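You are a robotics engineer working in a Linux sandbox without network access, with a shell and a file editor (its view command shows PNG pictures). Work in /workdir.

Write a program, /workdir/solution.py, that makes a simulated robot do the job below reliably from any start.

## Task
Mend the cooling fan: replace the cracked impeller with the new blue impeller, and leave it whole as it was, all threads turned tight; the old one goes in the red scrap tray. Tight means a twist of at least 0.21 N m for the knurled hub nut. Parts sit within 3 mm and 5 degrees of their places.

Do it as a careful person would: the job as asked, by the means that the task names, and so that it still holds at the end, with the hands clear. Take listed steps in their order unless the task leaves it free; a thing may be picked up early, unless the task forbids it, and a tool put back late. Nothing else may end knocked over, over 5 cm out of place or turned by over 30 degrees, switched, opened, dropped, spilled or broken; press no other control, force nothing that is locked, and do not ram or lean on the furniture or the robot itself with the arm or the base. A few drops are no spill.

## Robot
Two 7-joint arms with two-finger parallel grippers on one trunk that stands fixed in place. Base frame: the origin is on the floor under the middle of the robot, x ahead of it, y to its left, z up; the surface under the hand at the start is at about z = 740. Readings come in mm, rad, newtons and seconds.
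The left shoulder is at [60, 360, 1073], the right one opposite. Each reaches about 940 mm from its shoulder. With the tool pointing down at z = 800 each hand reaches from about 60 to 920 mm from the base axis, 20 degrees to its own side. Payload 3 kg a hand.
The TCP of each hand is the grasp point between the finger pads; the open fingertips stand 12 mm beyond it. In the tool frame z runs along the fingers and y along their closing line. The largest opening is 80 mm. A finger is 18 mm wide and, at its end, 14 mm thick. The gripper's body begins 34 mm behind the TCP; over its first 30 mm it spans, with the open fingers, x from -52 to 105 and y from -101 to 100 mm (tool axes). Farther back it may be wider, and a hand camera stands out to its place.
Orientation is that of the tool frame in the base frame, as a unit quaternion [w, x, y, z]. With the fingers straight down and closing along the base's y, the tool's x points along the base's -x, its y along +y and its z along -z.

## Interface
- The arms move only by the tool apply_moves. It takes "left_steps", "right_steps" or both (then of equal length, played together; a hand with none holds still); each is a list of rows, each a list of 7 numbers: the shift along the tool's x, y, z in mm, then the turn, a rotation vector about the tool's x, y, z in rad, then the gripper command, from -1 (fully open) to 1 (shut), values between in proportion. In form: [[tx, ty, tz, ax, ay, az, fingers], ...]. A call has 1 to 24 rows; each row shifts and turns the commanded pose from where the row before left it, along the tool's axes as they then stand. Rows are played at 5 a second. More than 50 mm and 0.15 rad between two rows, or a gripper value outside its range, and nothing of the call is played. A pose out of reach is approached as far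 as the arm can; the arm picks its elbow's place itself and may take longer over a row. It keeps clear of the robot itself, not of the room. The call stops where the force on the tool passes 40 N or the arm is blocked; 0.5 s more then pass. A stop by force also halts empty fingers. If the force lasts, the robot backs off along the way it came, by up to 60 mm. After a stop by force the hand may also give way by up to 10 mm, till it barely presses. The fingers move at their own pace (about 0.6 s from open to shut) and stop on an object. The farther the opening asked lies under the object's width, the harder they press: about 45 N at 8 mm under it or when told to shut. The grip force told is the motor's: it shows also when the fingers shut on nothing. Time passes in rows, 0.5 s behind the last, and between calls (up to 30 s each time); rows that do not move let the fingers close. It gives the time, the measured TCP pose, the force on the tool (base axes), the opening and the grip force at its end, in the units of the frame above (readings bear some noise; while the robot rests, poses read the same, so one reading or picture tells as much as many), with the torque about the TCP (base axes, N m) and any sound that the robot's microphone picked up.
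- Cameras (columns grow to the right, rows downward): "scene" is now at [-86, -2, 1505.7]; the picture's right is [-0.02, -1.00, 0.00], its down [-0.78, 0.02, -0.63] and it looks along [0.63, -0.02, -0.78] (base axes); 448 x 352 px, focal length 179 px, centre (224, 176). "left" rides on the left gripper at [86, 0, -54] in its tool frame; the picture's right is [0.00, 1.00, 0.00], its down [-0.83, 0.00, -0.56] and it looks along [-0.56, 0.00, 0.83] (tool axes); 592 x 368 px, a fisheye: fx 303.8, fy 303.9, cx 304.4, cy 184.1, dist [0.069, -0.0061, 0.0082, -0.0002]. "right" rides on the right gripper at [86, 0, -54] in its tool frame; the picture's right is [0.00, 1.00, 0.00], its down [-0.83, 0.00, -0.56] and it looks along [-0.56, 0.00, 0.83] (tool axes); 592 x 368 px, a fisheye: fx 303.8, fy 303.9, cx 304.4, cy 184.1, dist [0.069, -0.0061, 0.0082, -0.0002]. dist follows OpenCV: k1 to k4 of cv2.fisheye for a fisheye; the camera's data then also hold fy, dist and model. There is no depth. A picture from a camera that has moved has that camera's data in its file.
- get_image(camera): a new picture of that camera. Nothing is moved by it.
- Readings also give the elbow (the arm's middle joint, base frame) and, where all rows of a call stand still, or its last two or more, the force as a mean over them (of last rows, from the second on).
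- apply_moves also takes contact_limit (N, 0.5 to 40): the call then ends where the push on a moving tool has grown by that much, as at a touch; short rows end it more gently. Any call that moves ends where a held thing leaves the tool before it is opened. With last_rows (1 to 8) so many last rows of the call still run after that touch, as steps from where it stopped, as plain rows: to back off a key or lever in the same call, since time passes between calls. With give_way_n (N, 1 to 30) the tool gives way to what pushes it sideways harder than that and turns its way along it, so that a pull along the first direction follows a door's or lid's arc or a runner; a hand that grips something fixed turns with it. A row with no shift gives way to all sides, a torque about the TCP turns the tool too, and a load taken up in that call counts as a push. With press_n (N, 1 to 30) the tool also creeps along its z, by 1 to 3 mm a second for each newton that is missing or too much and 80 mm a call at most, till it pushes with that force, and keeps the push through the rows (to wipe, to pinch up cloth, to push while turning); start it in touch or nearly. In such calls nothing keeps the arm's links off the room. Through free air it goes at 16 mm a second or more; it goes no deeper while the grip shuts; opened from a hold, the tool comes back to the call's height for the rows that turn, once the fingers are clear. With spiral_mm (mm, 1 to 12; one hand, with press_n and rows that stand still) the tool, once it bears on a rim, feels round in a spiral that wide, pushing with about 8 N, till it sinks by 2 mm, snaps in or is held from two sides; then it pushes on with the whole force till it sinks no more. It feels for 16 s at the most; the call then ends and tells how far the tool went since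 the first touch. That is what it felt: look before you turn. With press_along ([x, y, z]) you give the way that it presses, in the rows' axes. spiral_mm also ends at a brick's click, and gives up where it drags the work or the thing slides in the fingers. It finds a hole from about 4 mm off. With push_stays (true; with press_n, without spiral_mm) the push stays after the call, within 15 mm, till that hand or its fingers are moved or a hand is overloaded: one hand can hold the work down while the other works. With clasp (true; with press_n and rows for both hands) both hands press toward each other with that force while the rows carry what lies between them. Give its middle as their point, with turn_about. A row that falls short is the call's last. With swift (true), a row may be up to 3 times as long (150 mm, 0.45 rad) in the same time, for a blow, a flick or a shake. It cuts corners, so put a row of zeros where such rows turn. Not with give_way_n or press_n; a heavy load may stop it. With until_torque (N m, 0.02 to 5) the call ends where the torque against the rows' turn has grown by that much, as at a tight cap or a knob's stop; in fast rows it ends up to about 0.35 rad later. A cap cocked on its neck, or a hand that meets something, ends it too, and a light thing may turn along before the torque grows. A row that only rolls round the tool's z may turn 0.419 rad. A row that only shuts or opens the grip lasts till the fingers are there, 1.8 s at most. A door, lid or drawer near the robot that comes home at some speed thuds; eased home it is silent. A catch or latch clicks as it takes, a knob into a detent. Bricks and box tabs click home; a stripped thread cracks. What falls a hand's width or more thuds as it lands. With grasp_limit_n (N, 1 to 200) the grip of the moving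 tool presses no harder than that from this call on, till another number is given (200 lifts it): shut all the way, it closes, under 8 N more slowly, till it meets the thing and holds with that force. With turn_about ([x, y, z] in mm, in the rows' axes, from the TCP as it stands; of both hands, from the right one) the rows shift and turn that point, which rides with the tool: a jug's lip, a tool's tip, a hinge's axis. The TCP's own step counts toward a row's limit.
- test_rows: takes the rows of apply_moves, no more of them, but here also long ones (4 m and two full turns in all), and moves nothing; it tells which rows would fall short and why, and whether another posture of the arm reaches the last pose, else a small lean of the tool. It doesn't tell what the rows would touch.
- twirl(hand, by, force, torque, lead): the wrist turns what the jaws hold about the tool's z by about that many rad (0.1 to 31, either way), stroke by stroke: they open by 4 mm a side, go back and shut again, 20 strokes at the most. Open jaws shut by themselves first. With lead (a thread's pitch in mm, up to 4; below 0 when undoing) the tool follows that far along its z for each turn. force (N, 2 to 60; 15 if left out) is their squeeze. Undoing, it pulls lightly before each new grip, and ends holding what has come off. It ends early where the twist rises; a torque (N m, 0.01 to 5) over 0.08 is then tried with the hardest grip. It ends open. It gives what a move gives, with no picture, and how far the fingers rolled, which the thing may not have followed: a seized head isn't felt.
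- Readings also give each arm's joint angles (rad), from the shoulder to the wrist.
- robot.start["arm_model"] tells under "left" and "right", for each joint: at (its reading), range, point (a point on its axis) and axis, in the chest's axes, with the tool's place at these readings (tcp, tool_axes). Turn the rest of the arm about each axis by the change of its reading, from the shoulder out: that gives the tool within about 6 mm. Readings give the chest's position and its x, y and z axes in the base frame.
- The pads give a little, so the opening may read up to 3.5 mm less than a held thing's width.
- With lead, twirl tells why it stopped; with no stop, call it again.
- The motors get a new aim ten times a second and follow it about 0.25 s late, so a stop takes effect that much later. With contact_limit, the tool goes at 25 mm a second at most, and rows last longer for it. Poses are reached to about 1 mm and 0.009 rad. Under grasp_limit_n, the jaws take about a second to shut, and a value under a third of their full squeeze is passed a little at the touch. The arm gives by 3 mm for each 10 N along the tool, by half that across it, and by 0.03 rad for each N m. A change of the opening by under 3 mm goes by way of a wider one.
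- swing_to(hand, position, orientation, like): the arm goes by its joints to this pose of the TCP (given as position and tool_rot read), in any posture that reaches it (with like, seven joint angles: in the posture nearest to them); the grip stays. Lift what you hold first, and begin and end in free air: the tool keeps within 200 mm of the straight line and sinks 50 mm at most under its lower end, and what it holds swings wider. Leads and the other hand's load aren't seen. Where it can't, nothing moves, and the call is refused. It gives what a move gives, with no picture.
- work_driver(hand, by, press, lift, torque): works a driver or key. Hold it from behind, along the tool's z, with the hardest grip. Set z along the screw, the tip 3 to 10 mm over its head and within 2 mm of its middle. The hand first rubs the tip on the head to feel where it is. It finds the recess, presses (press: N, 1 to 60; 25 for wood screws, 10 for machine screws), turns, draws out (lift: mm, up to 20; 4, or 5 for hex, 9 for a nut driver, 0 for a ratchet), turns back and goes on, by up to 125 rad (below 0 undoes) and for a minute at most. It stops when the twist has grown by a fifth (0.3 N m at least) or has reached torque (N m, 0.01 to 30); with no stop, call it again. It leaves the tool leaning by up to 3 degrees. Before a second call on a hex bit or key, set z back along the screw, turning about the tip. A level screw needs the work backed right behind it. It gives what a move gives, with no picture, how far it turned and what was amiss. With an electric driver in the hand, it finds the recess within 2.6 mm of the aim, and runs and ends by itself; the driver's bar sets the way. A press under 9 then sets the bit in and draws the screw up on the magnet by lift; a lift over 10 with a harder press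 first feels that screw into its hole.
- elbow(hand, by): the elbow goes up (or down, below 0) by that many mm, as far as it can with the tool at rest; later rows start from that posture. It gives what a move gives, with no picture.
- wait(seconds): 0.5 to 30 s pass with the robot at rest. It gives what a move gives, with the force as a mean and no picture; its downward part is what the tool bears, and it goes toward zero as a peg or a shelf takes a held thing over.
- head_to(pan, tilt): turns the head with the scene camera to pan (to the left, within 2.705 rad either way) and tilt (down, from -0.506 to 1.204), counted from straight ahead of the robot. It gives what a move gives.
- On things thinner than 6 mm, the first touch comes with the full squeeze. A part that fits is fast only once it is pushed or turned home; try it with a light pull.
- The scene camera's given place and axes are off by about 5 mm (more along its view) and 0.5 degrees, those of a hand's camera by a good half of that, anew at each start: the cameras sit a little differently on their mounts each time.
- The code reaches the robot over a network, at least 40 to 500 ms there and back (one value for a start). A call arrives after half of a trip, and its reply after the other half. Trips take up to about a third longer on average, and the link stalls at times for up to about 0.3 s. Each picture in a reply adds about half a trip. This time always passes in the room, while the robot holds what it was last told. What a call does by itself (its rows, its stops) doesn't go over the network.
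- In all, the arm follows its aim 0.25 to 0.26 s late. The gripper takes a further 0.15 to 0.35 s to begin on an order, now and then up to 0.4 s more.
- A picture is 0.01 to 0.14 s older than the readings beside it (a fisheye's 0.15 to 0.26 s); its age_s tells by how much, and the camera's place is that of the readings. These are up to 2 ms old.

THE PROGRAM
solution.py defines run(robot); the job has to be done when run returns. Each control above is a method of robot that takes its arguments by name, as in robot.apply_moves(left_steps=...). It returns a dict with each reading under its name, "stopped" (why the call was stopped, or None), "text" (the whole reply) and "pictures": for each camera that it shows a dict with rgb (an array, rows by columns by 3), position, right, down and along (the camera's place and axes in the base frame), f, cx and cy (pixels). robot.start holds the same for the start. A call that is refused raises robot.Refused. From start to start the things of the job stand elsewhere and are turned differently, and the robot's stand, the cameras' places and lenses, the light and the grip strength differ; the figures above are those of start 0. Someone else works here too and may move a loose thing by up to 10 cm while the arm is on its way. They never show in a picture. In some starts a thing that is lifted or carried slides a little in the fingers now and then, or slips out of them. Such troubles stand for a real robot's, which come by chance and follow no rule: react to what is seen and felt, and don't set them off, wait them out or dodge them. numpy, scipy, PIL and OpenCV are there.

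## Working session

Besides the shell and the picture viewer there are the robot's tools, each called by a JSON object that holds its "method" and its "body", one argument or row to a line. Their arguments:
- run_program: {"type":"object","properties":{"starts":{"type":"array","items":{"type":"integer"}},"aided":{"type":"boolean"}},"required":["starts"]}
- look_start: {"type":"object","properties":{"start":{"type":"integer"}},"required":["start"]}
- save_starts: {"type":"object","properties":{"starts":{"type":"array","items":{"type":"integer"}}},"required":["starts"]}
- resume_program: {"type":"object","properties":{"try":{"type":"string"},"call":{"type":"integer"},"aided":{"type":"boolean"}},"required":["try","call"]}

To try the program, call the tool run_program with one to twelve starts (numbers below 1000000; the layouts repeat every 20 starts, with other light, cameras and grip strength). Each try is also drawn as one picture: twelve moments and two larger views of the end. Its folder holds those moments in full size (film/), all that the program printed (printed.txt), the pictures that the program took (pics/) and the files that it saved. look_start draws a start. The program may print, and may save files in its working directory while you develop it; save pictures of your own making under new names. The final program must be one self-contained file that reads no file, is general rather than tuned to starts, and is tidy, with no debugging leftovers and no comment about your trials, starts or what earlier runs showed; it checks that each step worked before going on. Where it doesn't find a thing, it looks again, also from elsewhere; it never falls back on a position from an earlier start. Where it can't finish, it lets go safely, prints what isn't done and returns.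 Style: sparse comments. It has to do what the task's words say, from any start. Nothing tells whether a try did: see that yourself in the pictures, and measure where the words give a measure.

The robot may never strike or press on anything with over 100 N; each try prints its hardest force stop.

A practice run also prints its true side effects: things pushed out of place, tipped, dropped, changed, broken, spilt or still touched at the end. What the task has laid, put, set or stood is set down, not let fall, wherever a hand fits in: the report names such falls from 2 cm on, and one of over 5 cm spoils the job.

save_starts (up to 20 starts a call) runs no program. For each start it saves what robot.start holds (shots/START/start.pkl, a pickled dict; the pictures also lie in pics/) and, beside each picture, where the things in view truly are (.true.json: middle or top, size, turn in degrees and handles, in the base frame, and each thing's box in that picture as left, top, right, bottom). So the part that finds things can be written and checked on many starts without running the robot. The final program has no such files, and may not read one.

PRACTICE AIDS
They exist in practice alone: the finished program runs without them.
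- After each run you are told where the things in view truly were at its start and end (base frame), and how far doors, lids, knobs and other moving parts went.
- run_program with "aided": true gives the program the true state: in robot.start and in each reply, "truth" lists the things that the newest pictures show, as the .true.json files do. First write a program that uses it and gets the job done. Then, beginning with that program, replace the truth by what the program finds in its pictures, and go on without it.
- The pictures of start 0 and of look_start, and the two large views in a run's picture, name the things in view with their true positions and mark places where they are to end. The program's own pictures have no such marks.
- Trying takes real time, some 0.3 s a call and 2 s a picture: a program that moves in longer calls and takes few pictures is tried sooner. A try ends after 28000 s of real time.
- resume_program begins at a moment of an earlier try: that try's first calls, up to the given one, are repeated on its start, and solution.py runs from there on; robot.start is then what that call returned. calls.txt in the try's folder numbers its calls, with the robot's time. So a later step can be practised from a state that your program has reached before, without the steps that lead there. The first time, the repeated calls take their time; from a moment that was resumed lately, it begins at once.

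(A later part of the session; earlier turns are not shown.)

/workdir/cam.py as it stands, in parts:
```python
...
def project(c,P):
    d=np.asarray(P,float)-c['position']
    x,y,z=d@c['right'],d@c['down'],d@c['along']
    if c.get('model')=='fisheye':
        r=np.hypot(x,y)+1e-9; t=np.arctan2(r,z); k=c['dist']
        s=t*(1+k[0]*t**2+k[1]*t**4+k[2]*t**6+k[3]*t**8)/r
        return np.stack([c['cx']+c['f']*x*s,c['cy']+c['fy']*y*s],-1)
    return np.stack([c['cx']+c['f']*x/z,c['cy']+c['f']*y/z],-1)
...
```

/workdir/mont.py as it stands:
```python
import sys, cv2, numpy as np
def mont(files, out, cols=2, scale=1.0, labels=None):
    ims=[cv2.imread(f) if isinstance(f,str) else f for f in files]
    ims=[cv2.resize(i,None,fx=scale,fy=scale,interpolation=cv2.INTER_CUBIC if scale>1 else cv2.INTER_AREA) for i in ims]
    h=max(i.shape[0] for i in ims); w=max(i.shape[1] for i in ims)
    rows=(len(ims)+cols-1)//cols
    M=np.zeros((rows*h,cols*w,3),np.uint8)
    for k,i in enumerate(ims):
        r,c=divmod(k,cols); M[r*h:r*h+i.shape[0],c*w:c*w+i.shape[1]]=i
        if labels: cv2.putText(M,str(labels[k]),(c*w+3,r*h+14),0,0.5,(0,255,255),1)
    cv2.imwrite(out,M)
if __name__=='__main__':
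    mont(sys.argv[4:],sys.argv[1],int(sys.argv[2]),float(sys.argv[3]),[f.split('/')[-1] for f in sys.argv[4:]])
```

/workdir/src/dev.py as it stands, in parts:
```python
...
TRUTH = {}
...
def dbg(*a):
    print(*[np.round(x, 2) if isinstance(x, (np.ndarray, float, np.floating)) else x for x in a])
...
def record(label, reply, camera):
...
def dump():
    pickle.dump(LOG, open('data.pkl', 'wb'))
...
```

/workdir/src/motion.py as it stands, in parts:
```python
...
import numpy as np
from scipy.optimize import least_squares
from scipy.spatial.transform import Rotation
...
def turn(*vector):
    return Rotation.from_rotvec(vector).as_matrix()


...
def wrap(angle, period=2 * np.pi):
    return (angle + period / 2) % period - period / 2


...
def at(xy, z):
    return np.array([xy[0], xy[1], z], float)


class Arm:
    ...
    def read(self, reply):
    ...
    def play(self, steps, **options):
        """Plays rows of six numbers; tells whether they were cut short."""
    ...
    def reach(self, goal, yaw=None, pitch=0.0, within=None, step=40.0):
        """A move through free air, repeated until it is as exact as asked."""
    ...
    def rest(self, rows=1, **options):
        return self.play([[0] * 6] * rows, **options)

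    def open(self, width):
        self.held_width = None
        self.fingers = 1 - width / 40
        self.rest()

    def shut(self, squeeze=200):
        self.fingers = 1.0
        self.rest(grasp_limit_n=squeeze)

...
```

View /workdir/runs/023_start13/film.png

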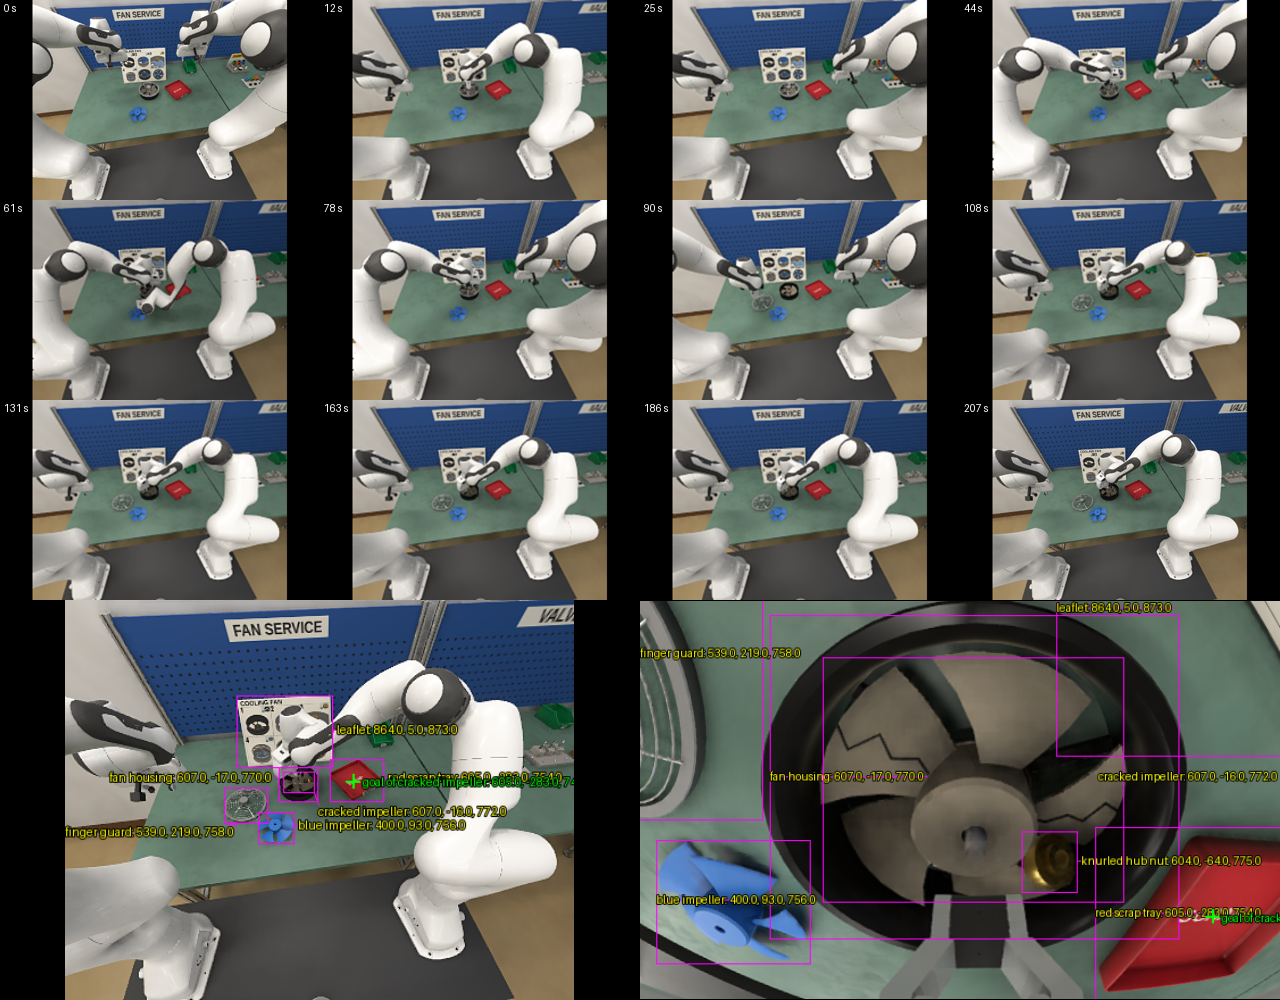

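```bash
cd /workdir; tail -14 runs/023_start13/calls.txt | cut -c1-400; cat > data.py <<'E'
import pickle, cv2, numpy as np, glob
def load(run):
    L = pickle.load(open(glob.glob(f'/workdir/runs/{run}*/data.pkl')[0], 'rb'))
    for e in L:
        e['rgb'] = cv2.imdecode(e['png'], 1); e['run'] = run
    return L
E
python3 - <<'E'
from data import *
from mont import mont
L=load('023_start13')
print([(i,e['label']) for i,e in enumerate(L)])
print({k:v for k,v in L[-2].items() if k not in('rgb','png','truth')})
S=L[-6:]
mont([e['rgb'][:,:,::-1] for e in S],'v/m1.png',3,1.0,[e['label'] for e in S])
E
```

```text
109 192.0 s get_image
110 193.0 s apply_moves
111 193.8 s apply_moves
112 194.8 s apply_moves
113 200.2 s apply_moves
114 201.1 s apply_moves
115 202.9 s apply_moves
116 204.3 s apply_moves
117 205.2 s apply_moves
118 205.3 s get_image
119 206.4 s apply_moves
120 206.6 s get_image
121 206.8 s get_image
122 207.0 s get_image
[(0, 'scene0'), (1, 'scene1'), (2, 'calib'), (3, 'calib'), (4, 'calib'), (5, 'calib'), (6, 'calib'), (7, 'calib'), (8, 'calib'), (9, 'calib'), (10, 'calib'), (11, 'calib'), (12, 'calib'), (13, 'calib'), (14, 'guard_on_fan_hover'), (15, 'guard_on_fan_held'), (16, 'holder'), (17, 'guard_popped'), (18, 'guard_lifted'), (19, 'guard_carried'), (20, 'guard_low'), (21, 'guard_parked'), (22, 'housing_old'), (23, 'nut_hover'), (24, 'nut_around'), (25, 'nut_around'), (26, 'nut_around'), (27, 'nut_around'), (28, 'nut_lifted'), (29, 'trouble'), (30, 'trouble'), (31, 'trouble')]
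{'position': array([ 383.5,  429.6, 1015.1]), 'right': array([-0.0033,  1.    ,  0.0013]), 'down': array([0.8263, 0.0019, 0.5633]), 'along': array([ 0.5633,  0.0029, -0.8263]), 'f': 303.8, 'cx': 304.4, 'cy': 184.1, 'fy': 303.9, 'dist': array([ 0.069 , -0.0061,  0.0082, -0.0002]), 'model': 'fisheye', 'age_s': 0.194, 'label': 'trouble', 'camera': 'left', 'time': 206.4, 'left_position': [470.3, 429.5, 961.6], 'left_tool_rot': [0.001, -0.001, 1.0, 0.001], 'left_grip_width': 51.9, 'right_position': [606.0, -17.4, 834.7], 'right_tool_rot': [0.0, 0.961, 0.276, 0.0], 'right_grip_width': 0.0, 'run': '023_start13'}
```

View /workdir/v/m1.png

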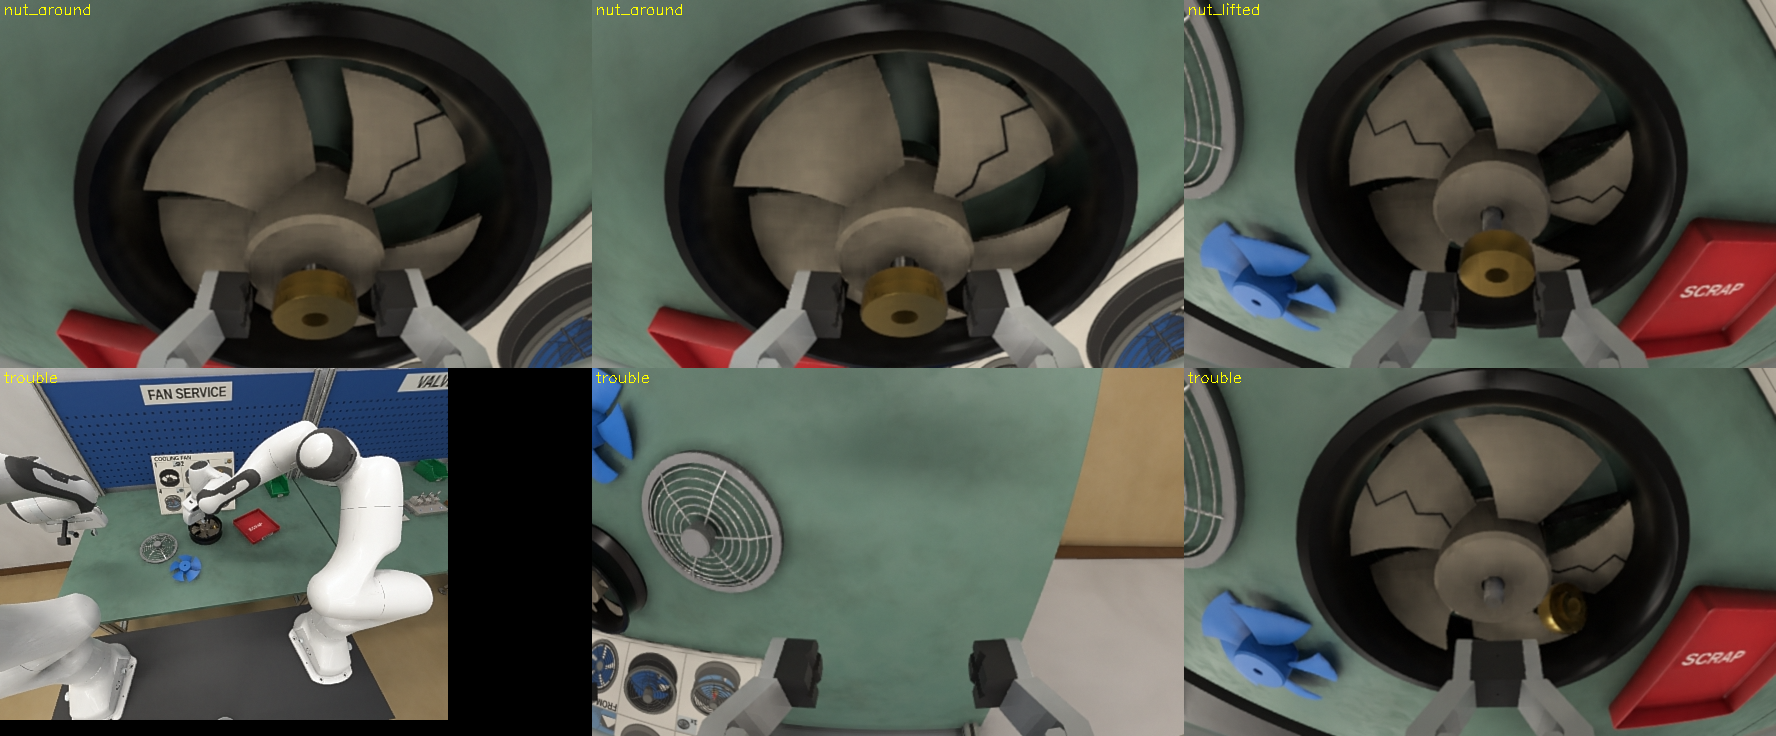

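```bash
cd /workdir; grep -nE " (46[0-9]|47[0-5])\.[0-9] s" runs/023_start3/calls.txt; cd src; cat > x1.py <<'E'
def run(robot):
    R = Arm(robot, 'right')
    def rel(tag):
        record(tag, robot.get_image(camera='right'), 'right')
        dbg(tag, 'rel', wrap(TRUTH['nut']['yaw'] - TRUTH['housing']['yaw'], 360), 'housing', TRUTH['housing']['centre'], TRUTH['housing']['yaw'], 'imp', TRUTH['new']['yaw'])
    rel('start'); y = R.yaw - 1.0
    for tq in (0.12, 0.2, 0.25, 0.3, 0.35, 0.4, 0.5, 0.7):
        R.open(44); R.reach(at(TRUTH['housing']['centre'], 805.5), y, within=0.6); R.shut(); y0 = R.yaw
        R.rest(2, press_n=8)
        stop = R.play([[0, 0, 0, 0, 0, 0.02]] * 24, press_n=8, until_torque=tq); tw = [R.twist]
        dbg(tq, stop, 'turned', np.degrees(y0 - R.yaw), R.place, R.force, R.width)
        for i in range(3): R.rest(); tw.append(R.twist)
        print(tw); rel('after'); y -= 0.2
    R.open(44); R.reach(at(TRUTH['housing']['centre'], 805.5), y, within=0.6); R.shut(); y0 = R.yaw; R.rest(2, press_n=8)
    for tq in (0.3, 0.3):
        stop = R.play([[0, 0, 0, 0, 0, -0.02]] * 24, press_n=8, until_torque=tq); dbg('undo', stop, np.degrees(y0 - R.yaw), R.twist); rel('undo')
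E
cat motion.py dev.py x1.py > ../solution.py
```

```text
231:231 461.8 s apply_moves
232:232 466.1 s apply_moves
233:233 466.5 s get_image
234:234 467.7 s apply_moves
235:235 468.8 s apply_moves
236:236 469.9 s apply_moves
237:237 472.4 s apply_moves
238:238 473.7 s apply_moves
239:239 474.0 s get_image
```

{"method": "resume_program", "body": {
  "try": "runs/023_start3",
  "call": 232,
  "aided": true
}}

```text
start 3: the program ran to its end; ended at 607 s after 87 calls; force stops 0; side effects: fr nut is still touched; picture: runs/024_start3/film.png
truly, at the start (base frame, mm): fan housing middle [615.0, -60.0, 770.0], turned -78.0 degrees; blue impeller middle [659.0, 188.0, 756.0], turned 98.0 degrees; knurled hub nut middle [615.0, -60.0, 795.0], turned -78.0 degrees; finger guard middle [615.0, -60.0, 808.0], turned -78.0 degrees; cracked impeller middle [615.0, -60.0, 772.0], turned -78.0 degrees; red scrap tray top [609.0, -312.0, 744.0], turned -103.0 degrees; red scrap tray middle [609.0, -312.0, 754.0], turned -103.0 degrees; leaflet middle [909.0, 58.0, 873.0], turned -91.0 degrees
truly, at the end (base frame, mm): fan housing middle [617.0, -58.0, 770.0], turned -115.0 degrees; blue impeller middle [617.0, -58.0, 772.0], turned 59.0 degrees; knurled hub nut middle [617.0, -58.0, 795.0], turned -142.0 degrees; finger guard middle [481.0, 129.0, 758.0], turned 17.0 degrees; cracked impeller middle [610.0, -312.0, 760.0], turned -76.0 degrees; red scrap tray top [609.0, -312.0, 744.0], turned -103.0 degrees; red scrap tray middle [609.0, -312.0, 754.0], turned -103.0 degrees; leaflet middle [909.0, 58.0, 873.0], turned -91.0 degrees
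start rel 0.0 housing [613.0, -59.0, 770.0] -77.0 imp 97.0
   ## right 476.6 [613.4 -58.7 805.3] stopped in row 7 (right hand): the torque grew by the amount asked; the commanded pose is now the measured one
0.12 True turned 6.45 [613.4 -58.7 805.3] [-0.3  0.5  1. ] 26.4
[-0.04, -0.04, -0.02, -0.05]
after rel -4.0 housing [613.0, -59.0, 770.0] -77.0 imp 97.0
   ## right 490.1 [613.6 -58.6 805. ] stopped in row 11 (right hand): the torque grew by the amount asked; the commanded pose is now the measured one
0.2 True turned 10.9 [613.6 -58.6 805. ] [ 1.1 -0.5  0.4] 26.2
[-0.05, 0.04, -0.01, 0.07]
after rel -16.0 housing [613.0, -59.0, 770.0] -77.0 imp 97.0
   ## right 501.3 [614.  -58.4 805.2] stopped in row 4 (right hand): the torque grew by the amount asked; the commanded pose is now the measured one
0.25 True turned 3.07 [614.  -58.4 805.2] [-0.2 -0.8  1.1] 26.6
[0.02, 0.0, 0.02, 0.03]
after rel -18.0 housing [614.0, -58.0, 770.0] -78.0 imp 97.0
   ## right 513.5 [614.7 -57.4 805.5] stopped in row 3 (right hand): the torque grew by the amount asked; the commanded pose is now the measured one
0.3 True turned 1.43 [614.7 -57.4 805.5] [ 1.2  0.5 -0.3] 26.8
[-0.03, 0.02, -0.04, 0.05]
after rel -19.0 housing [615.0, -58.0, 770.0] -78.0 imp 96.0
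   ## right 527.6 [614.7 -57.6 804.2] stopped in row 10 (right hand): the torque grew by the amount asked; the commanded pose is now the measured one
0.35 True turned 9.94 [614.7 -57.6 804.2] [-1.  -1.6  1.3] 26.5
[0.05, -0.01, 0.01, 0.04]
after rel -20.0 housing [615.0, -58.0, 770.0] -78.0 imp 96.0
0.4 False turned 27.3 [615.9 -57.6 804.3] [0.4 0.  8.9] 26.5
[0.27, 0.32, 0.15, 0.17]
after rel -26.0 housing [616.0, -57.0, 770.0] -97.0 imp 78.0
0.5 False turned 26.76 [616.1 -56.7 803.3] [0.1 0.7 6.9] 26.3
[0.29, 0.33, 0.08, 0.35]
after rel -27.0 housing [616.0, -58.0, 770.0] -107.0 imp 68.0
0.7 False turned 27.21 [616.4 -57.6 803.8] [ 0.9 -0.9  6.4] 26.8
[0.4, 0.13, 0.27, 0.21]
after rel -29.0 housing [616.0, -58.0, 770.0] -117.0 imp 57.0
   ## right 599.1 [616.2 -57.7 805.9] stopped in row 5 (right hand): the torque grew by the amount asked; the commanded pose is now the measured one
undo True -3.75 -0.07
undo rel -28.0 housing [616.0, -58.0, 770.0] -116.0 imp 58.0
   ## right 606.1 [617.  -56.6 804.5] stopped in row 19 (right hand): the torque grew by the amount asked; the commanded pose is now the measured one
undo True -24.38 0.04
undo rel -27.0 housing [617.0, -58.0, 770.0] -115.0 imp 59.0
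```

```bash
cd /workdir; cut -c1-170 runs/024*/printed.txt
```

```text
start rel 0.0 housing [613.0, -59.0, 770.0] -77.0 imp 97.0
   ## right 476.6 [613.4 -58.7 805.3] stopped in row 7 (right hand): the torque grew by the amount asked; the commanded pose is now the measured one
0.12 True turned 6.45 [613.4 -58.7 805.3] [-0.3  0.5  1. ] 26.4
[-0.04, -0.04, -0.02, -0.05]
after rel -4.0 housing [613.0, -59.0, 770.0] -77.0 imp 97.0
   ## right 490.1 [613.6 -58.6 805. ] stopped in row 11 (right hand): the torque grew by the amount asked; the commanded pose is now the measured one
0.2 True turned 10.9 [613.6 -58.6 805. ] [ 1.1 -0.5  0.4] 26.2
[-0.05, 0.04, -0.01, 0.07]
after rel -16.0 housing [613.0, -59.0, 770.0] -77.0 imp 97.0
   ## right 501.3 [614.  -58.4 805.2] stopped in row 4 (right hand): the torque grew by the amount asked; the commanded pose is now the measured one
0.25 True turned 3.07 [614.  -58.4 805.2] [-0.2 -0.8  1.1] 26.6
[0.02, 0.0, 0.02, 0.03]
after rel -18.0 housing [614.0, -58.0, 770.0] -78.0 imp 97.0
   ## right 513.5 [614.7 -57.4 805.5] stopped in row 3 (right hand): the torque grew by the amount asked; the commanded pose is now the measured one
0.3 True turned 1.43 [614.7 -57.4 805.5] [ 1.2  0.5 -0.3] 26.8
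[-0.03, 0.02, -0.04, 0.05]
after rel -19.0 housing [615.0, -58.0, 770.0] -78.0 imp 96.0
   ## right 527.6 [614.7 -57.6 804.2] stopped in row 10 (right hand): the torque grew by the amount asked; the commanded pose is now the measured one
0.35 True turned 9.94 [614.7 -57.6 804.2] [-1.  -1.6  1.3] 26.5
[0.05, -0.01, 0.01, 0.04]
after rel -20.0 housing [615.0, -58.0, 770.0] -78.0 imp 96.0
0.4 False turned 27.3 [615.9 -57.6 804.3] [0.4 0.  8.9] 26.5
[0.27, 0.32, 0.15, 0.17]
after rel -26.0 housing [616.0, -57.0, 770.0] -97.0 imp 78.0
0.5 False turned 26.76 [616.1 -56.7 803.3] [0.1 0.7 6.9] 26.3
[0.29, 0.33, 0.08, 0.35]
after rel -27.0 housing [616.0, -58.0, 770.0] -107.0 imp 68.0
0.7 False turned 27.21 [616.4 -57.6 803.8] [ 0.9 -0.9  6.4] 26.8
[0.4, 0.13, 0.27, 0.21]
after rel -29.0 housing [616.0, -58.0, 770.0] -117.0 imp 57.0
   ## right 599.1 [616.2 -57.7 805.9] stopped in row 5 (right hand): the torque grew by the amount asked; the commanded pose is now the measured one
undo True -3.75 -0.07
undo rel -28.0 housing [616.0, -58.0, 770.0] -116.0 imp 58.0
   ## right 606.1 [617.  -56.6 804.5] stopped in row 19 (right hand): the torque grew by the amount asked; the commanded pose is now the measured one
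undo True -24.38 0.04
undo rel -27.0 housing [617.0, -58.0, 770.0] -115.0 imp 59.0
```

```bash
cd /workdir; python3 - <<'E'
from data import *
from mont import mont
L=load('023_start3')
print([(i,e['label']) for i,e in enumerate(L)])
want=['calib','guard_on_fan_hover','holder','guard_carried','housing_old','nut_hover','nut_carried','tray','old_over_tray','old_in_tray','new_on_table','new_on_table_hover','new_over_fan','new_above_shaft','nut_on_table','nut_on_table_hover','nut_over_fan','guard_on_table','guard_over_fan','guard_above_fan']
S=[next(e for e in L if e['label']==w) for w in want]
mont([e['rgb'][:,:,::-1] for e in S],'v/m1.png',4,0.75,[e['label'] for e in S])
E
```

```text
[(0, 'scene0'), (1, 'scene1'), (2, 'calib'), (3, 'calib'), (4, 'calib'), (5, 'calib'), (6, 'calib'), (7, 'calib'), (8, 'calib'), (9, 'calib'), (10, 'calib'), (11, 'calib'), (12, 'calib'), (13, 'calib'), (14, 'guard_on_fan_hover'), (15, 'guard_on_fan_held'), (16, 'holder'), (17, 'guard_popped'), (18, 'guard_lifted'), (19, 'guard_carried'), (20, 'guard_low'), (21, 'guard_parked'), (22, 'housing_old'), (23, 'nut_hover'), (24, 'nut_around'), (25, 'nut_around'), (26, 'nut_around'), (27, 'nut_around'), (28, 'nut_lifted'), (29, 'nut_carried'), (30, 'nut_low'), (31, 'nut_parked'), (32, 'tray'), (33, 'housing_old'), (34, 'old_on_fan_hover'), (35, 'old_on_fan_held'), (36, 'old_lifted'), (37, 'old_over_tray'), (38, 'old_low'), (39, 'old_in_tray'), (40, 'scene2'), (41, 'housing_empty'), (42, 'new_on_table'), (43, 'new_on_table_hover'), (44, 'new_on_table_held'), (45, 'new_lifted'), (46, 'new_over_fan'), (47, 'new_above_shaft'), (48, 'new_seated'), (49, 'new_released'), (50, 'nut_on_table'), (51, 'nut_on_table_hover'), (52, 'nut_on_table_held'), (53, 'nut_lifted'), (54, 'nut_over_fan'), (55, 'nut_above_shaft'),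 (56, 'nut_on_shaft'), (57, 'nut_around'), (58, 'nut_around'), (59, 'nut_around'), (60, 'nut_around'), (61, 'nut_around'), (62, 'nut_tight'), (63, 'nut_done'), (64, 'housing_new'), (65, 'guard_on_table'), (66, 'guard_on_table_hover'), (67, 'guard_on_table_held'), (68, 'guard_lifted'), (69, 'guard_over_fan'), (70, 'guard_above_fan'), (71, 'guard_seated'), (72, 'final'), (73, 'scene3')]
```

View /workdir/v/m1.png

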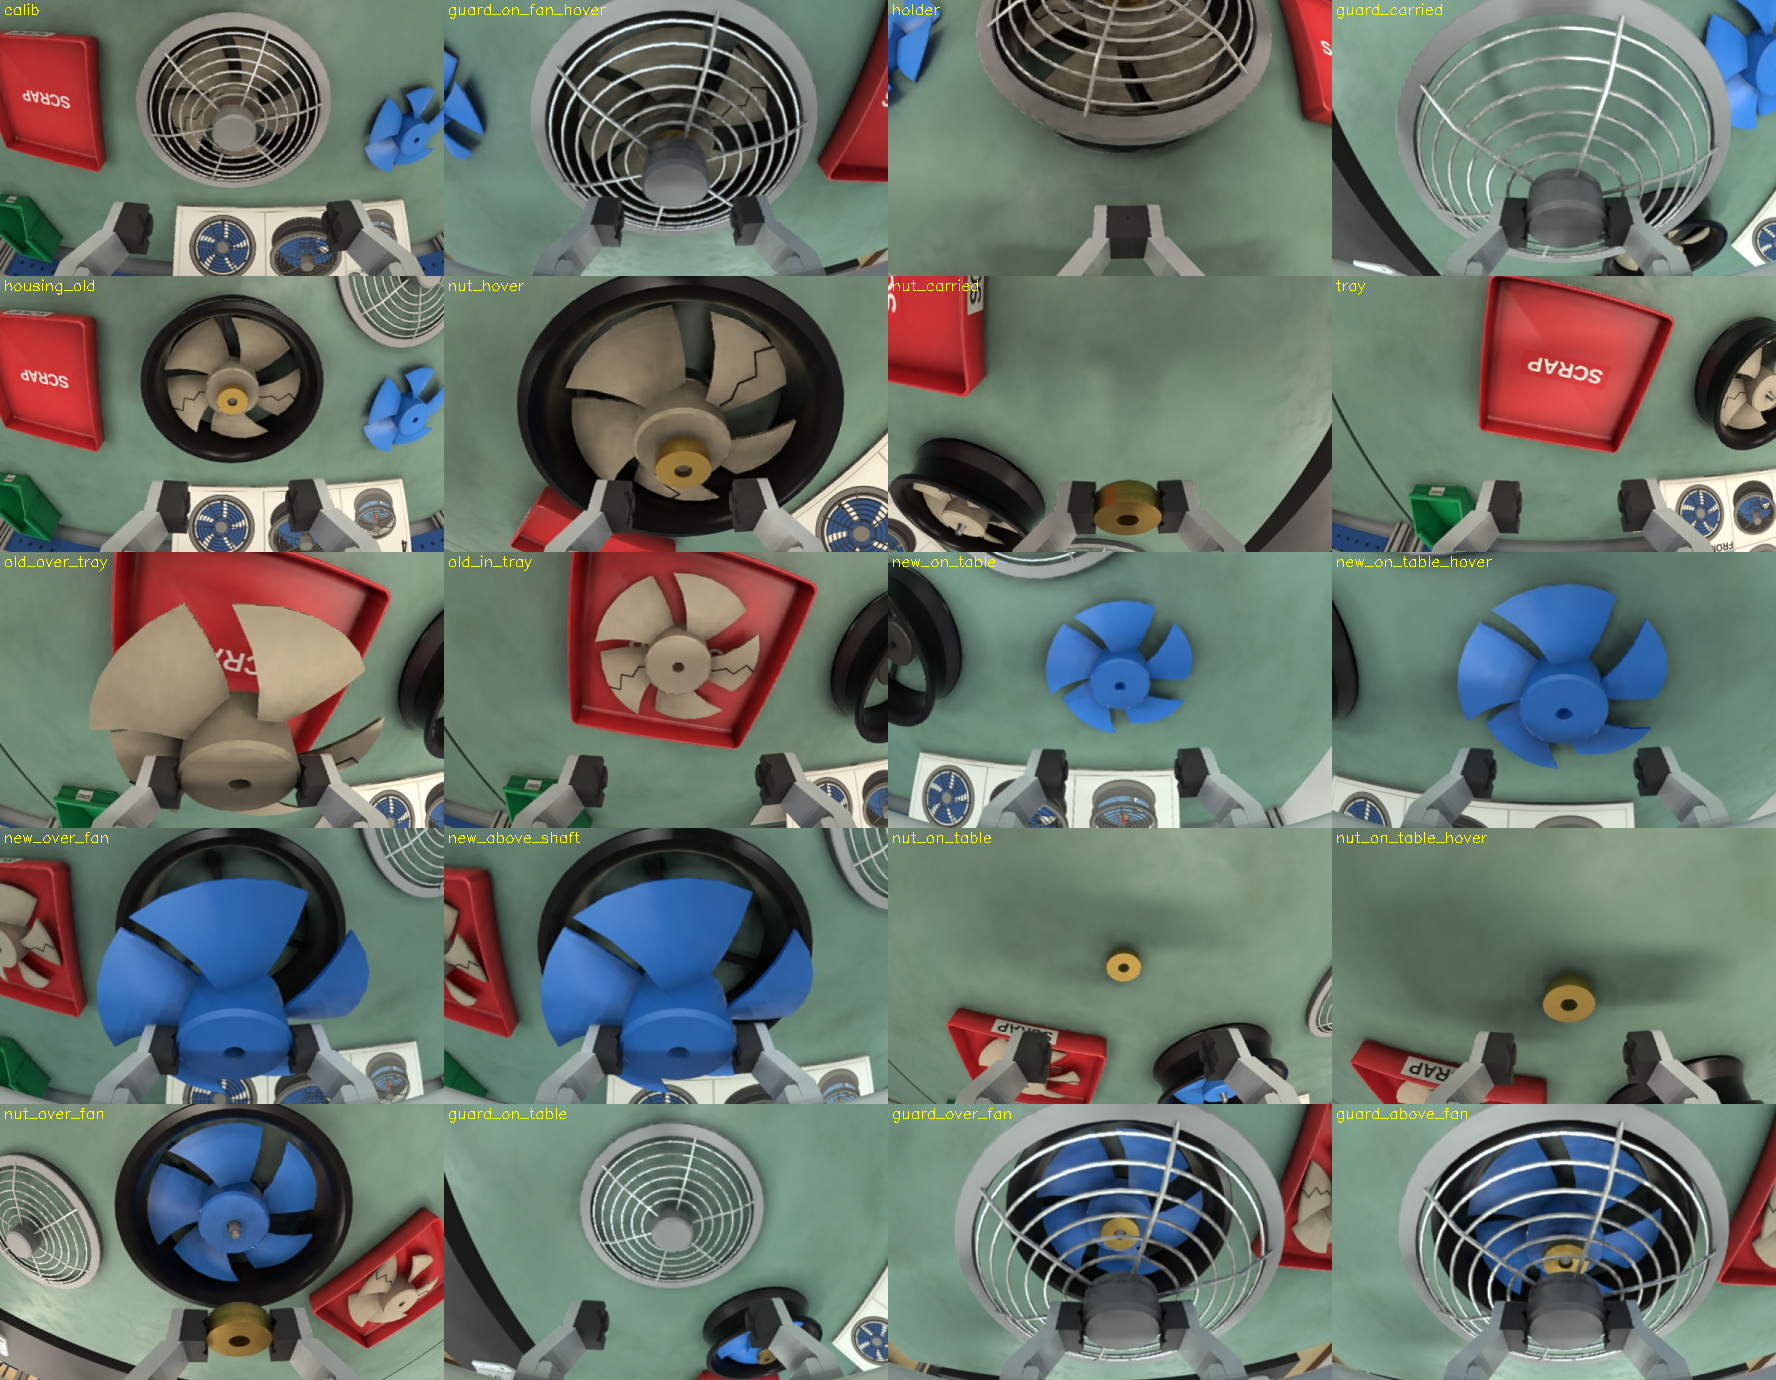

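```bash
cd /workdir; cat > geo1.py <<'E'
from data import *
from cam import project
import sys
L=load('023_start3')
def rzmap(es, name, R, Z, chan, kind, arc=None):
    M=np.zeros((len(Z),len(R))); a=np.linspace(0,2*np.pi,90,endpoint=False)
    for e in es:
        c=np.array(e['truth'][name]['centre'][:2]); img=cv2.GaussianBlur(e['rgb'].astype(np.float32),(0,0),0.7)
        ch=img@np.array(chan,np.float32)
        for i,z in enumerate(Z):
            P=np.stack([c[0]+R[:,None]*np.cos(a),c[1]+R[:,None]*np.sin(a),np.full((len(R),len(a)),z)],-1)
            uv=project(e,P).astype(np.float32); v=cv2.remap(ch,uv[...,0],uv[...,1],cv2.INTER_LINEAR,borderMode=cv2.BORDER_REPLICATE)
            M[i]+= v.mean(1) if kind=='val' else np.abs(np.gradient(v,axis=0)).mean(1)
    return M/len(es)
R=np.arange(2,100,0.25); Z=np.arange(835,735,-0.25)
es=[e for e in L if e['label']=='calib']
out=[]
for M in (rzmap(es,'guard',R,Z,[.33,.33,.33],'val'),rzmap(es,'guard',R,Z,[.33,.33,.33],'grad'),rzmap([e for e in L if e['label'].startswith(('housing','nut_around','nut_hover'))],'housing',R,Z,[.33,.33,.33],'grad')):
    M=(M-M.min())/(M.max()-M.min()); im=cv2.applyColorMap((M*255).astype(np.uint8),cv2.COLORMAP_INFERNO); im=cv2.resize(im,None,fx=1.5,fy=1.5)
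    for r in range(10,100,10): cv2.putText(im,str(r),(int((r-2)*6)-8,595),0,0.4,(255,255,255)); cv2.line(im,(int((r-2)*6),575),(int((r-2)*6),583),(255,255,255))
    for z in range(740,835,10): cv2.putText(im,str(z),(10,int((835-z)*6)+4),0,0.4,(255,255,255)); cv2.line(im,(0,int((835-z)*6)),(8,int((835-z)*6)),(255,255,255))
    out.append(im)
top=np.hstack(out)
e=[e for e in L if e['label']=='guard_on_table_hover'][0]; e2=[e for e in L if e['label']=='new_on_table_hover'][0]
bot=np.hstack([cv2.resize(x['rgb'][:,:,::-1],(top.shape[1]//2,548),interpolation=cv2.INTER_CUBIC) for x in (e,e2)])
cv2.imwrite('v/m1.png',np.vstack([top,bot]))
E
python3 geo1.py
```

```text
(no output)
```

View /workdir/v/m1.png

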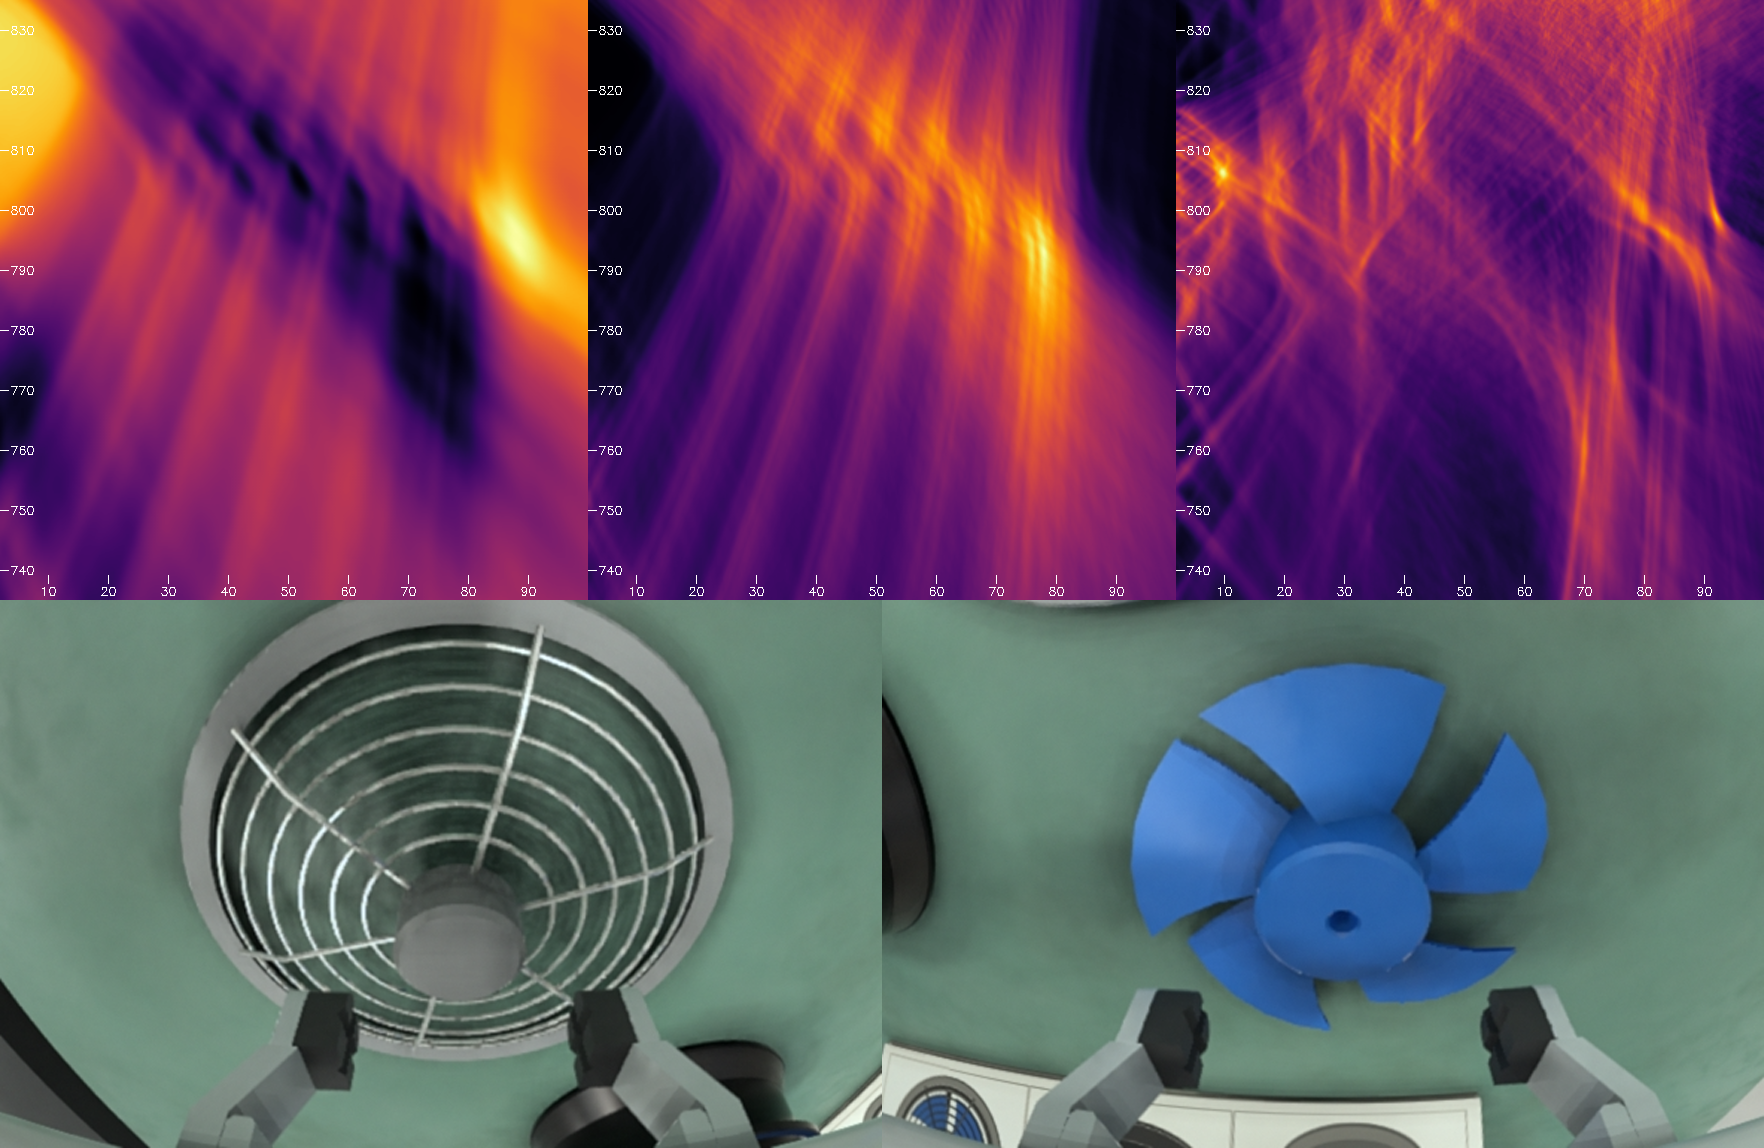

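```bash
cd /workdir/src; cat > vision.py <<'E'


class View:
    """A picture and its camera. mount is the camera's small shift and turn from its given place."""

    def __init__(self, picture, mount=np.zeros(6)):
        self.picture, self.mount = picture, mount
        self.rgb = np.asarray(picture["rgb"], np.float32)

    def frame(self):
        axes = np.array([self.picture[key] for key in ("right", "down", "along")]).T
        return self.picture["position"] + axes @ self.mount[:3], axes @ turn(*self.mount[3:])

    def project(self, points):
        origin, axes = self.frame()
        x, y, z = np.moveaxis((points - origin) @ axes, -1, 0)
        lens = self.picture
        if lens.get("model") == "fisheye":
            off_axis = np.hypot(x, y) + 1e-9
            angle = np.arctan2(off_axis, z)
            scale = angle * np.polyval([*lens["dist"][::-1], 1], angle ** 2) / off_axis
        else:
            scale = 1 / np.maximum(z, 1e-3)
        return np.stack([lens["cx"] + lens["f"] * x * scale, lens["cy"] + lens.get("fy", lens["f"]) * y * scale], -1)

    def sample(self, pixels):
        return cv2.remap(self.rgb, pixels.astype(np.float32), None, cv2.INTER_LINEAR, borderMode=cv2.BORDER_REPLICATE)

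    def shows(self, pixels, margin=2):
        return ((pixels > margin) & (pixels < np.array(self.rgb.shape[1::-1]) - 1 - margin)).all(-1)


class Line:
    """A curve on a part. Its tint is stronger to its left, seen from above, or along it for a wire."""

    def __init__(self, points, ahead, tint, wire=False, behind=()):
        self.points, self.ahead, self.tint, self.wire, self.behind = points, ahead, np.array(tint), wire, behind


def ring(radius, height, tint, count=90, **options):
    def points(angles):
        return np.stack([radius * np.cos(angles), radius * np.sin(angles), np.full(count, height)], -1)
    angles = np.arange(count) * 2 * np.pi / count
    return Line(points(angles), points(angles + 0.01), tint, **options)


def attitude(pose):
    return turn(pose[3], pose[4], 0) @ turn(0, 0, pose[5])


def placed(pose, points):
    return points @ attitude(pose).T + pose[:3]


def trace(view, line, pose, reach):
    """Looks across a line for its edge: its points in sight, the pixels found, their normals and contrast."""
    points = line.points
    pixels = view.project(placed(pose, points))
    along = view.project(placed(pose, line.ahead)) - pixels
    along /= np.linalg.norm(along, axis=1, keepdims=True) + 1e-9
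    keep = view.shows(pixels, 5)
    eye = (view.frame()[0] - pose[:3]) @ attitude(pose)
    for radius, height in line.behind:
        crossing = eye + (points - eye) * ((height - eye[2]) / (points[:, 2:] - eye[2]))
        keep &= np.hypot(*crossing[:, :2].T) > radius
    points, pixels, along = points[keep], pixels[keep], along[keep]
    normals = along[:, ::-1] * [-1, 1]
    if not len(points):
        return points, pixels, normals, np.zeros(0)
    steps = np.arange(-reach - 6, reach + 6.1, 0.5)
    across = pixels[:, None] + steps[:, None] * normals[:, None]
    profile = sum(view.sample(across + side * along[:, None]) for side in (-1.2, 0, 1.2)) @ line.tint / 3
    if line.wire:
        response = gaussian_filter1d(profile, 2, axis=1) - gaussian_filter1d(profile, 6, axis=1)
    else:
        response = -6 * gaussian_filter1d(profile, 2, axis=1, order=1)
    best = 12 + np.argmax((response * np.exp(-0.5 * (steps / reach / 1.2) ** 2))[:, 12:-12], axis=1)
    rows = np.arange(len(best))
    best += np.argmax(response[rows[:, None], best[:, None] + [-1, 0, 1]], axis=1) - 1
    before, peak, after = (response[rows, best + k] for k in (-1, 0, 1))
    offset = steps[best] + 0.25 * (before - after) / np.minimum(before - 2 * peak + after, -1e-6)
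    contrast = np.where((peak >= before) & (peak >= after), peak, 0)
    return points, pixels + offset[:, None] * normals, normals, contrast
E
sed -i 's/^from scipy.optimize import least_squares/from scipy.ndimage import gaussian_filter1d\nfrom scipy.optimize import least_squares/' motion.py
cd ..; cat > lib.py <<'E'
exec(open('/workdir/src/motion.py').read()); exec(open('/workdir/src/vision.py').read())
from data import load
from mont import mont
np.set_printoptions(precision=2, suppress=True, linewidth=170)
BOTTOM={'guard':18.5,'housing':29.5,'nut':7,'new':16,'old':16}
def true_pose(e,name):
    t=e['truth'][name]; return np.array([*t['centre'][:2],t['centre'][2]-BOTTOM[name],0,0,np.radians(t['yaw'])])
def draw(view,shape,pose,found=None,scale=2):
    im=cv2.resize(view.rgb.astype(np.uint8)[:,:,::-1],None,fx=scale,fy=scale,interpolation=cv2.INTER_CUBIC)
    for l in shape:
        p,uv,n,c=trace(view,l,pose,3)
        for q in view.project(placed(pose,p)): cv2.circle(im,tuple(np.round((q+0.5)*scale-0.5).astype(int)),1,(0,0,255),-1)
    return im
E
cat > geo2.py <<'E'
from lib import *
import pickle
M={}
for run in ('023_start3','023_start13','023_start14'):
    L=load(run)
    for cam in ('left','right'):
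        es=[e for e in L if e['label']=='calib' and e['camera']==cam]
        if len(es)<5: continue
        views=[View(e) for e in es]; pose=true_pose(es[0],'guard'); pose[2]=789
        x=np.r_[np.zeros(6),pose[:2],12.0]
        for reach in (25,12,6,3):
            m=[]
            line=ring(90.5,x[8],(0.5,-1,0.5),behind=[(90.5,0),(86,-46)]); pose[:2]=x[6:8]
            for v in views:
                v.mount=x[:6]; p,uv,n,c=trace(v,line,pose,reach); k=c>0.4*np.percentile(c,75); m.append((p[k],uv[k],n[k]))
            def res(x):
                out=[]
                for v,(p,uv,n) in zip(views,m):
                    v.mount=x[:6]; q=p.copy(); q[:,2]=x[8]; out.append(((v.project(placed(np.r_[x[6:8],789,0,0,0],q))-uv)*n).sum(1))
                r=np.concatenate(out); s=reach/6
                return np.r_[np.sign(r)*np.sqrt(np.log1p((r/s)**2)),x[:3]/3,x[3:6]/0.005,(x[8]-12)/0.1]
            s=least_squares(res,x,x_scale=[1,1,1,.003,.003,.003,1,1,1]); x=s.x
        print(run,cam,x[:3],np.degrees(x[3:6]),x[6:],es[0]['truth']['guard']['centre'],np.median(np.abs(s.fun))*0.5,len(s.fun)); M[run,cam]=x[:6]
pickle.dump(M,open('mounts.pkl','wb'))
L=load('023_start3')
def rzmap(es, name, R, Z, chan, kind):
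    Mx=np.zeros((len(Z),len(R))); a=np.linspace(0,2*np.pi,90,endpoint=False)
    for e in es:
        v=View(e,M['023_start3',e['camera']]); c=np.array(e['truth'][name]['centre'][:2])
        for i,z in enumerate(Z):
            P=np.stack([c[0]+R[:,None]*np.cos(a),c[1]+R[:,None]*np.sin(a),np.full((len(R),len(a)),z)],-1)
            val=v.sample(v.project(P))@np.array(chan,np.float32)
            Mx[i]+= val.mean(1) if kind=='val' else np.abs(np.gradient(val,axis=0)).mean(1)
    return Mx/len(es)
R=np.arange(2,100,0.25); Z=np.arange(835,735,-0.25)
es=[e for e in L if e['label']=='calib']
out=[]
for Mx in (rzmap(es,'guard',R,Z,[.33,.33,.33],'val'),rzmap(es,'guard',R,Z,[.33,.33,.33],'grad'),rzmap([e for e in L if e['label'].startswith(('housing','nut_around','nut_hover'))],'housing',R,Z,[.33,.33,.33],'grad')):
    Mx=(Mx-Mx.min())/(Mx.max()-Mx.min()); im=cv2.applyColorMap((Mx*255).astype(np.uint8),cv2.COLORMAP_INFERNO); im=cv2.resize(im,None,fx=1.5,fy=1.5)
    for r in range(10,100,10): cv2.putText(im,str(r),(int((r-2)*6)-8,595),0,0.4,(255,255,255)); cv2.line(im,(int((r-2)*6),575),(int((r-2)*6),583),(255,255,255))
    for z in range(740,835,10): cv2.putText(im,str(z),(10,int((835-z)*6)+4),0,0.4,(255,255,255)); cv2.line(im,(0,int((835-z)*6)),(8,int((835-z)*6)),(255,255,255))
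    out.append(im)
cv2.imwrite('v/m1.png',np.hstack(out))
E
python3 geo2.py
```

```text
Traceback (most recent call last):
  File "/workdir/geo2.py", line 15, in <module>
    v.mount=x[:6]; p,uv,n,c=trace(v,line,pose,reach); k=c>0.4*np.percentile(c,75); m.append((p[k],uv[k],n[k]))
                                                              ~~~~~~~~~~~~~^^^^^^
IndexError: index -1 is out of bounds for axis 0 with size 0
```

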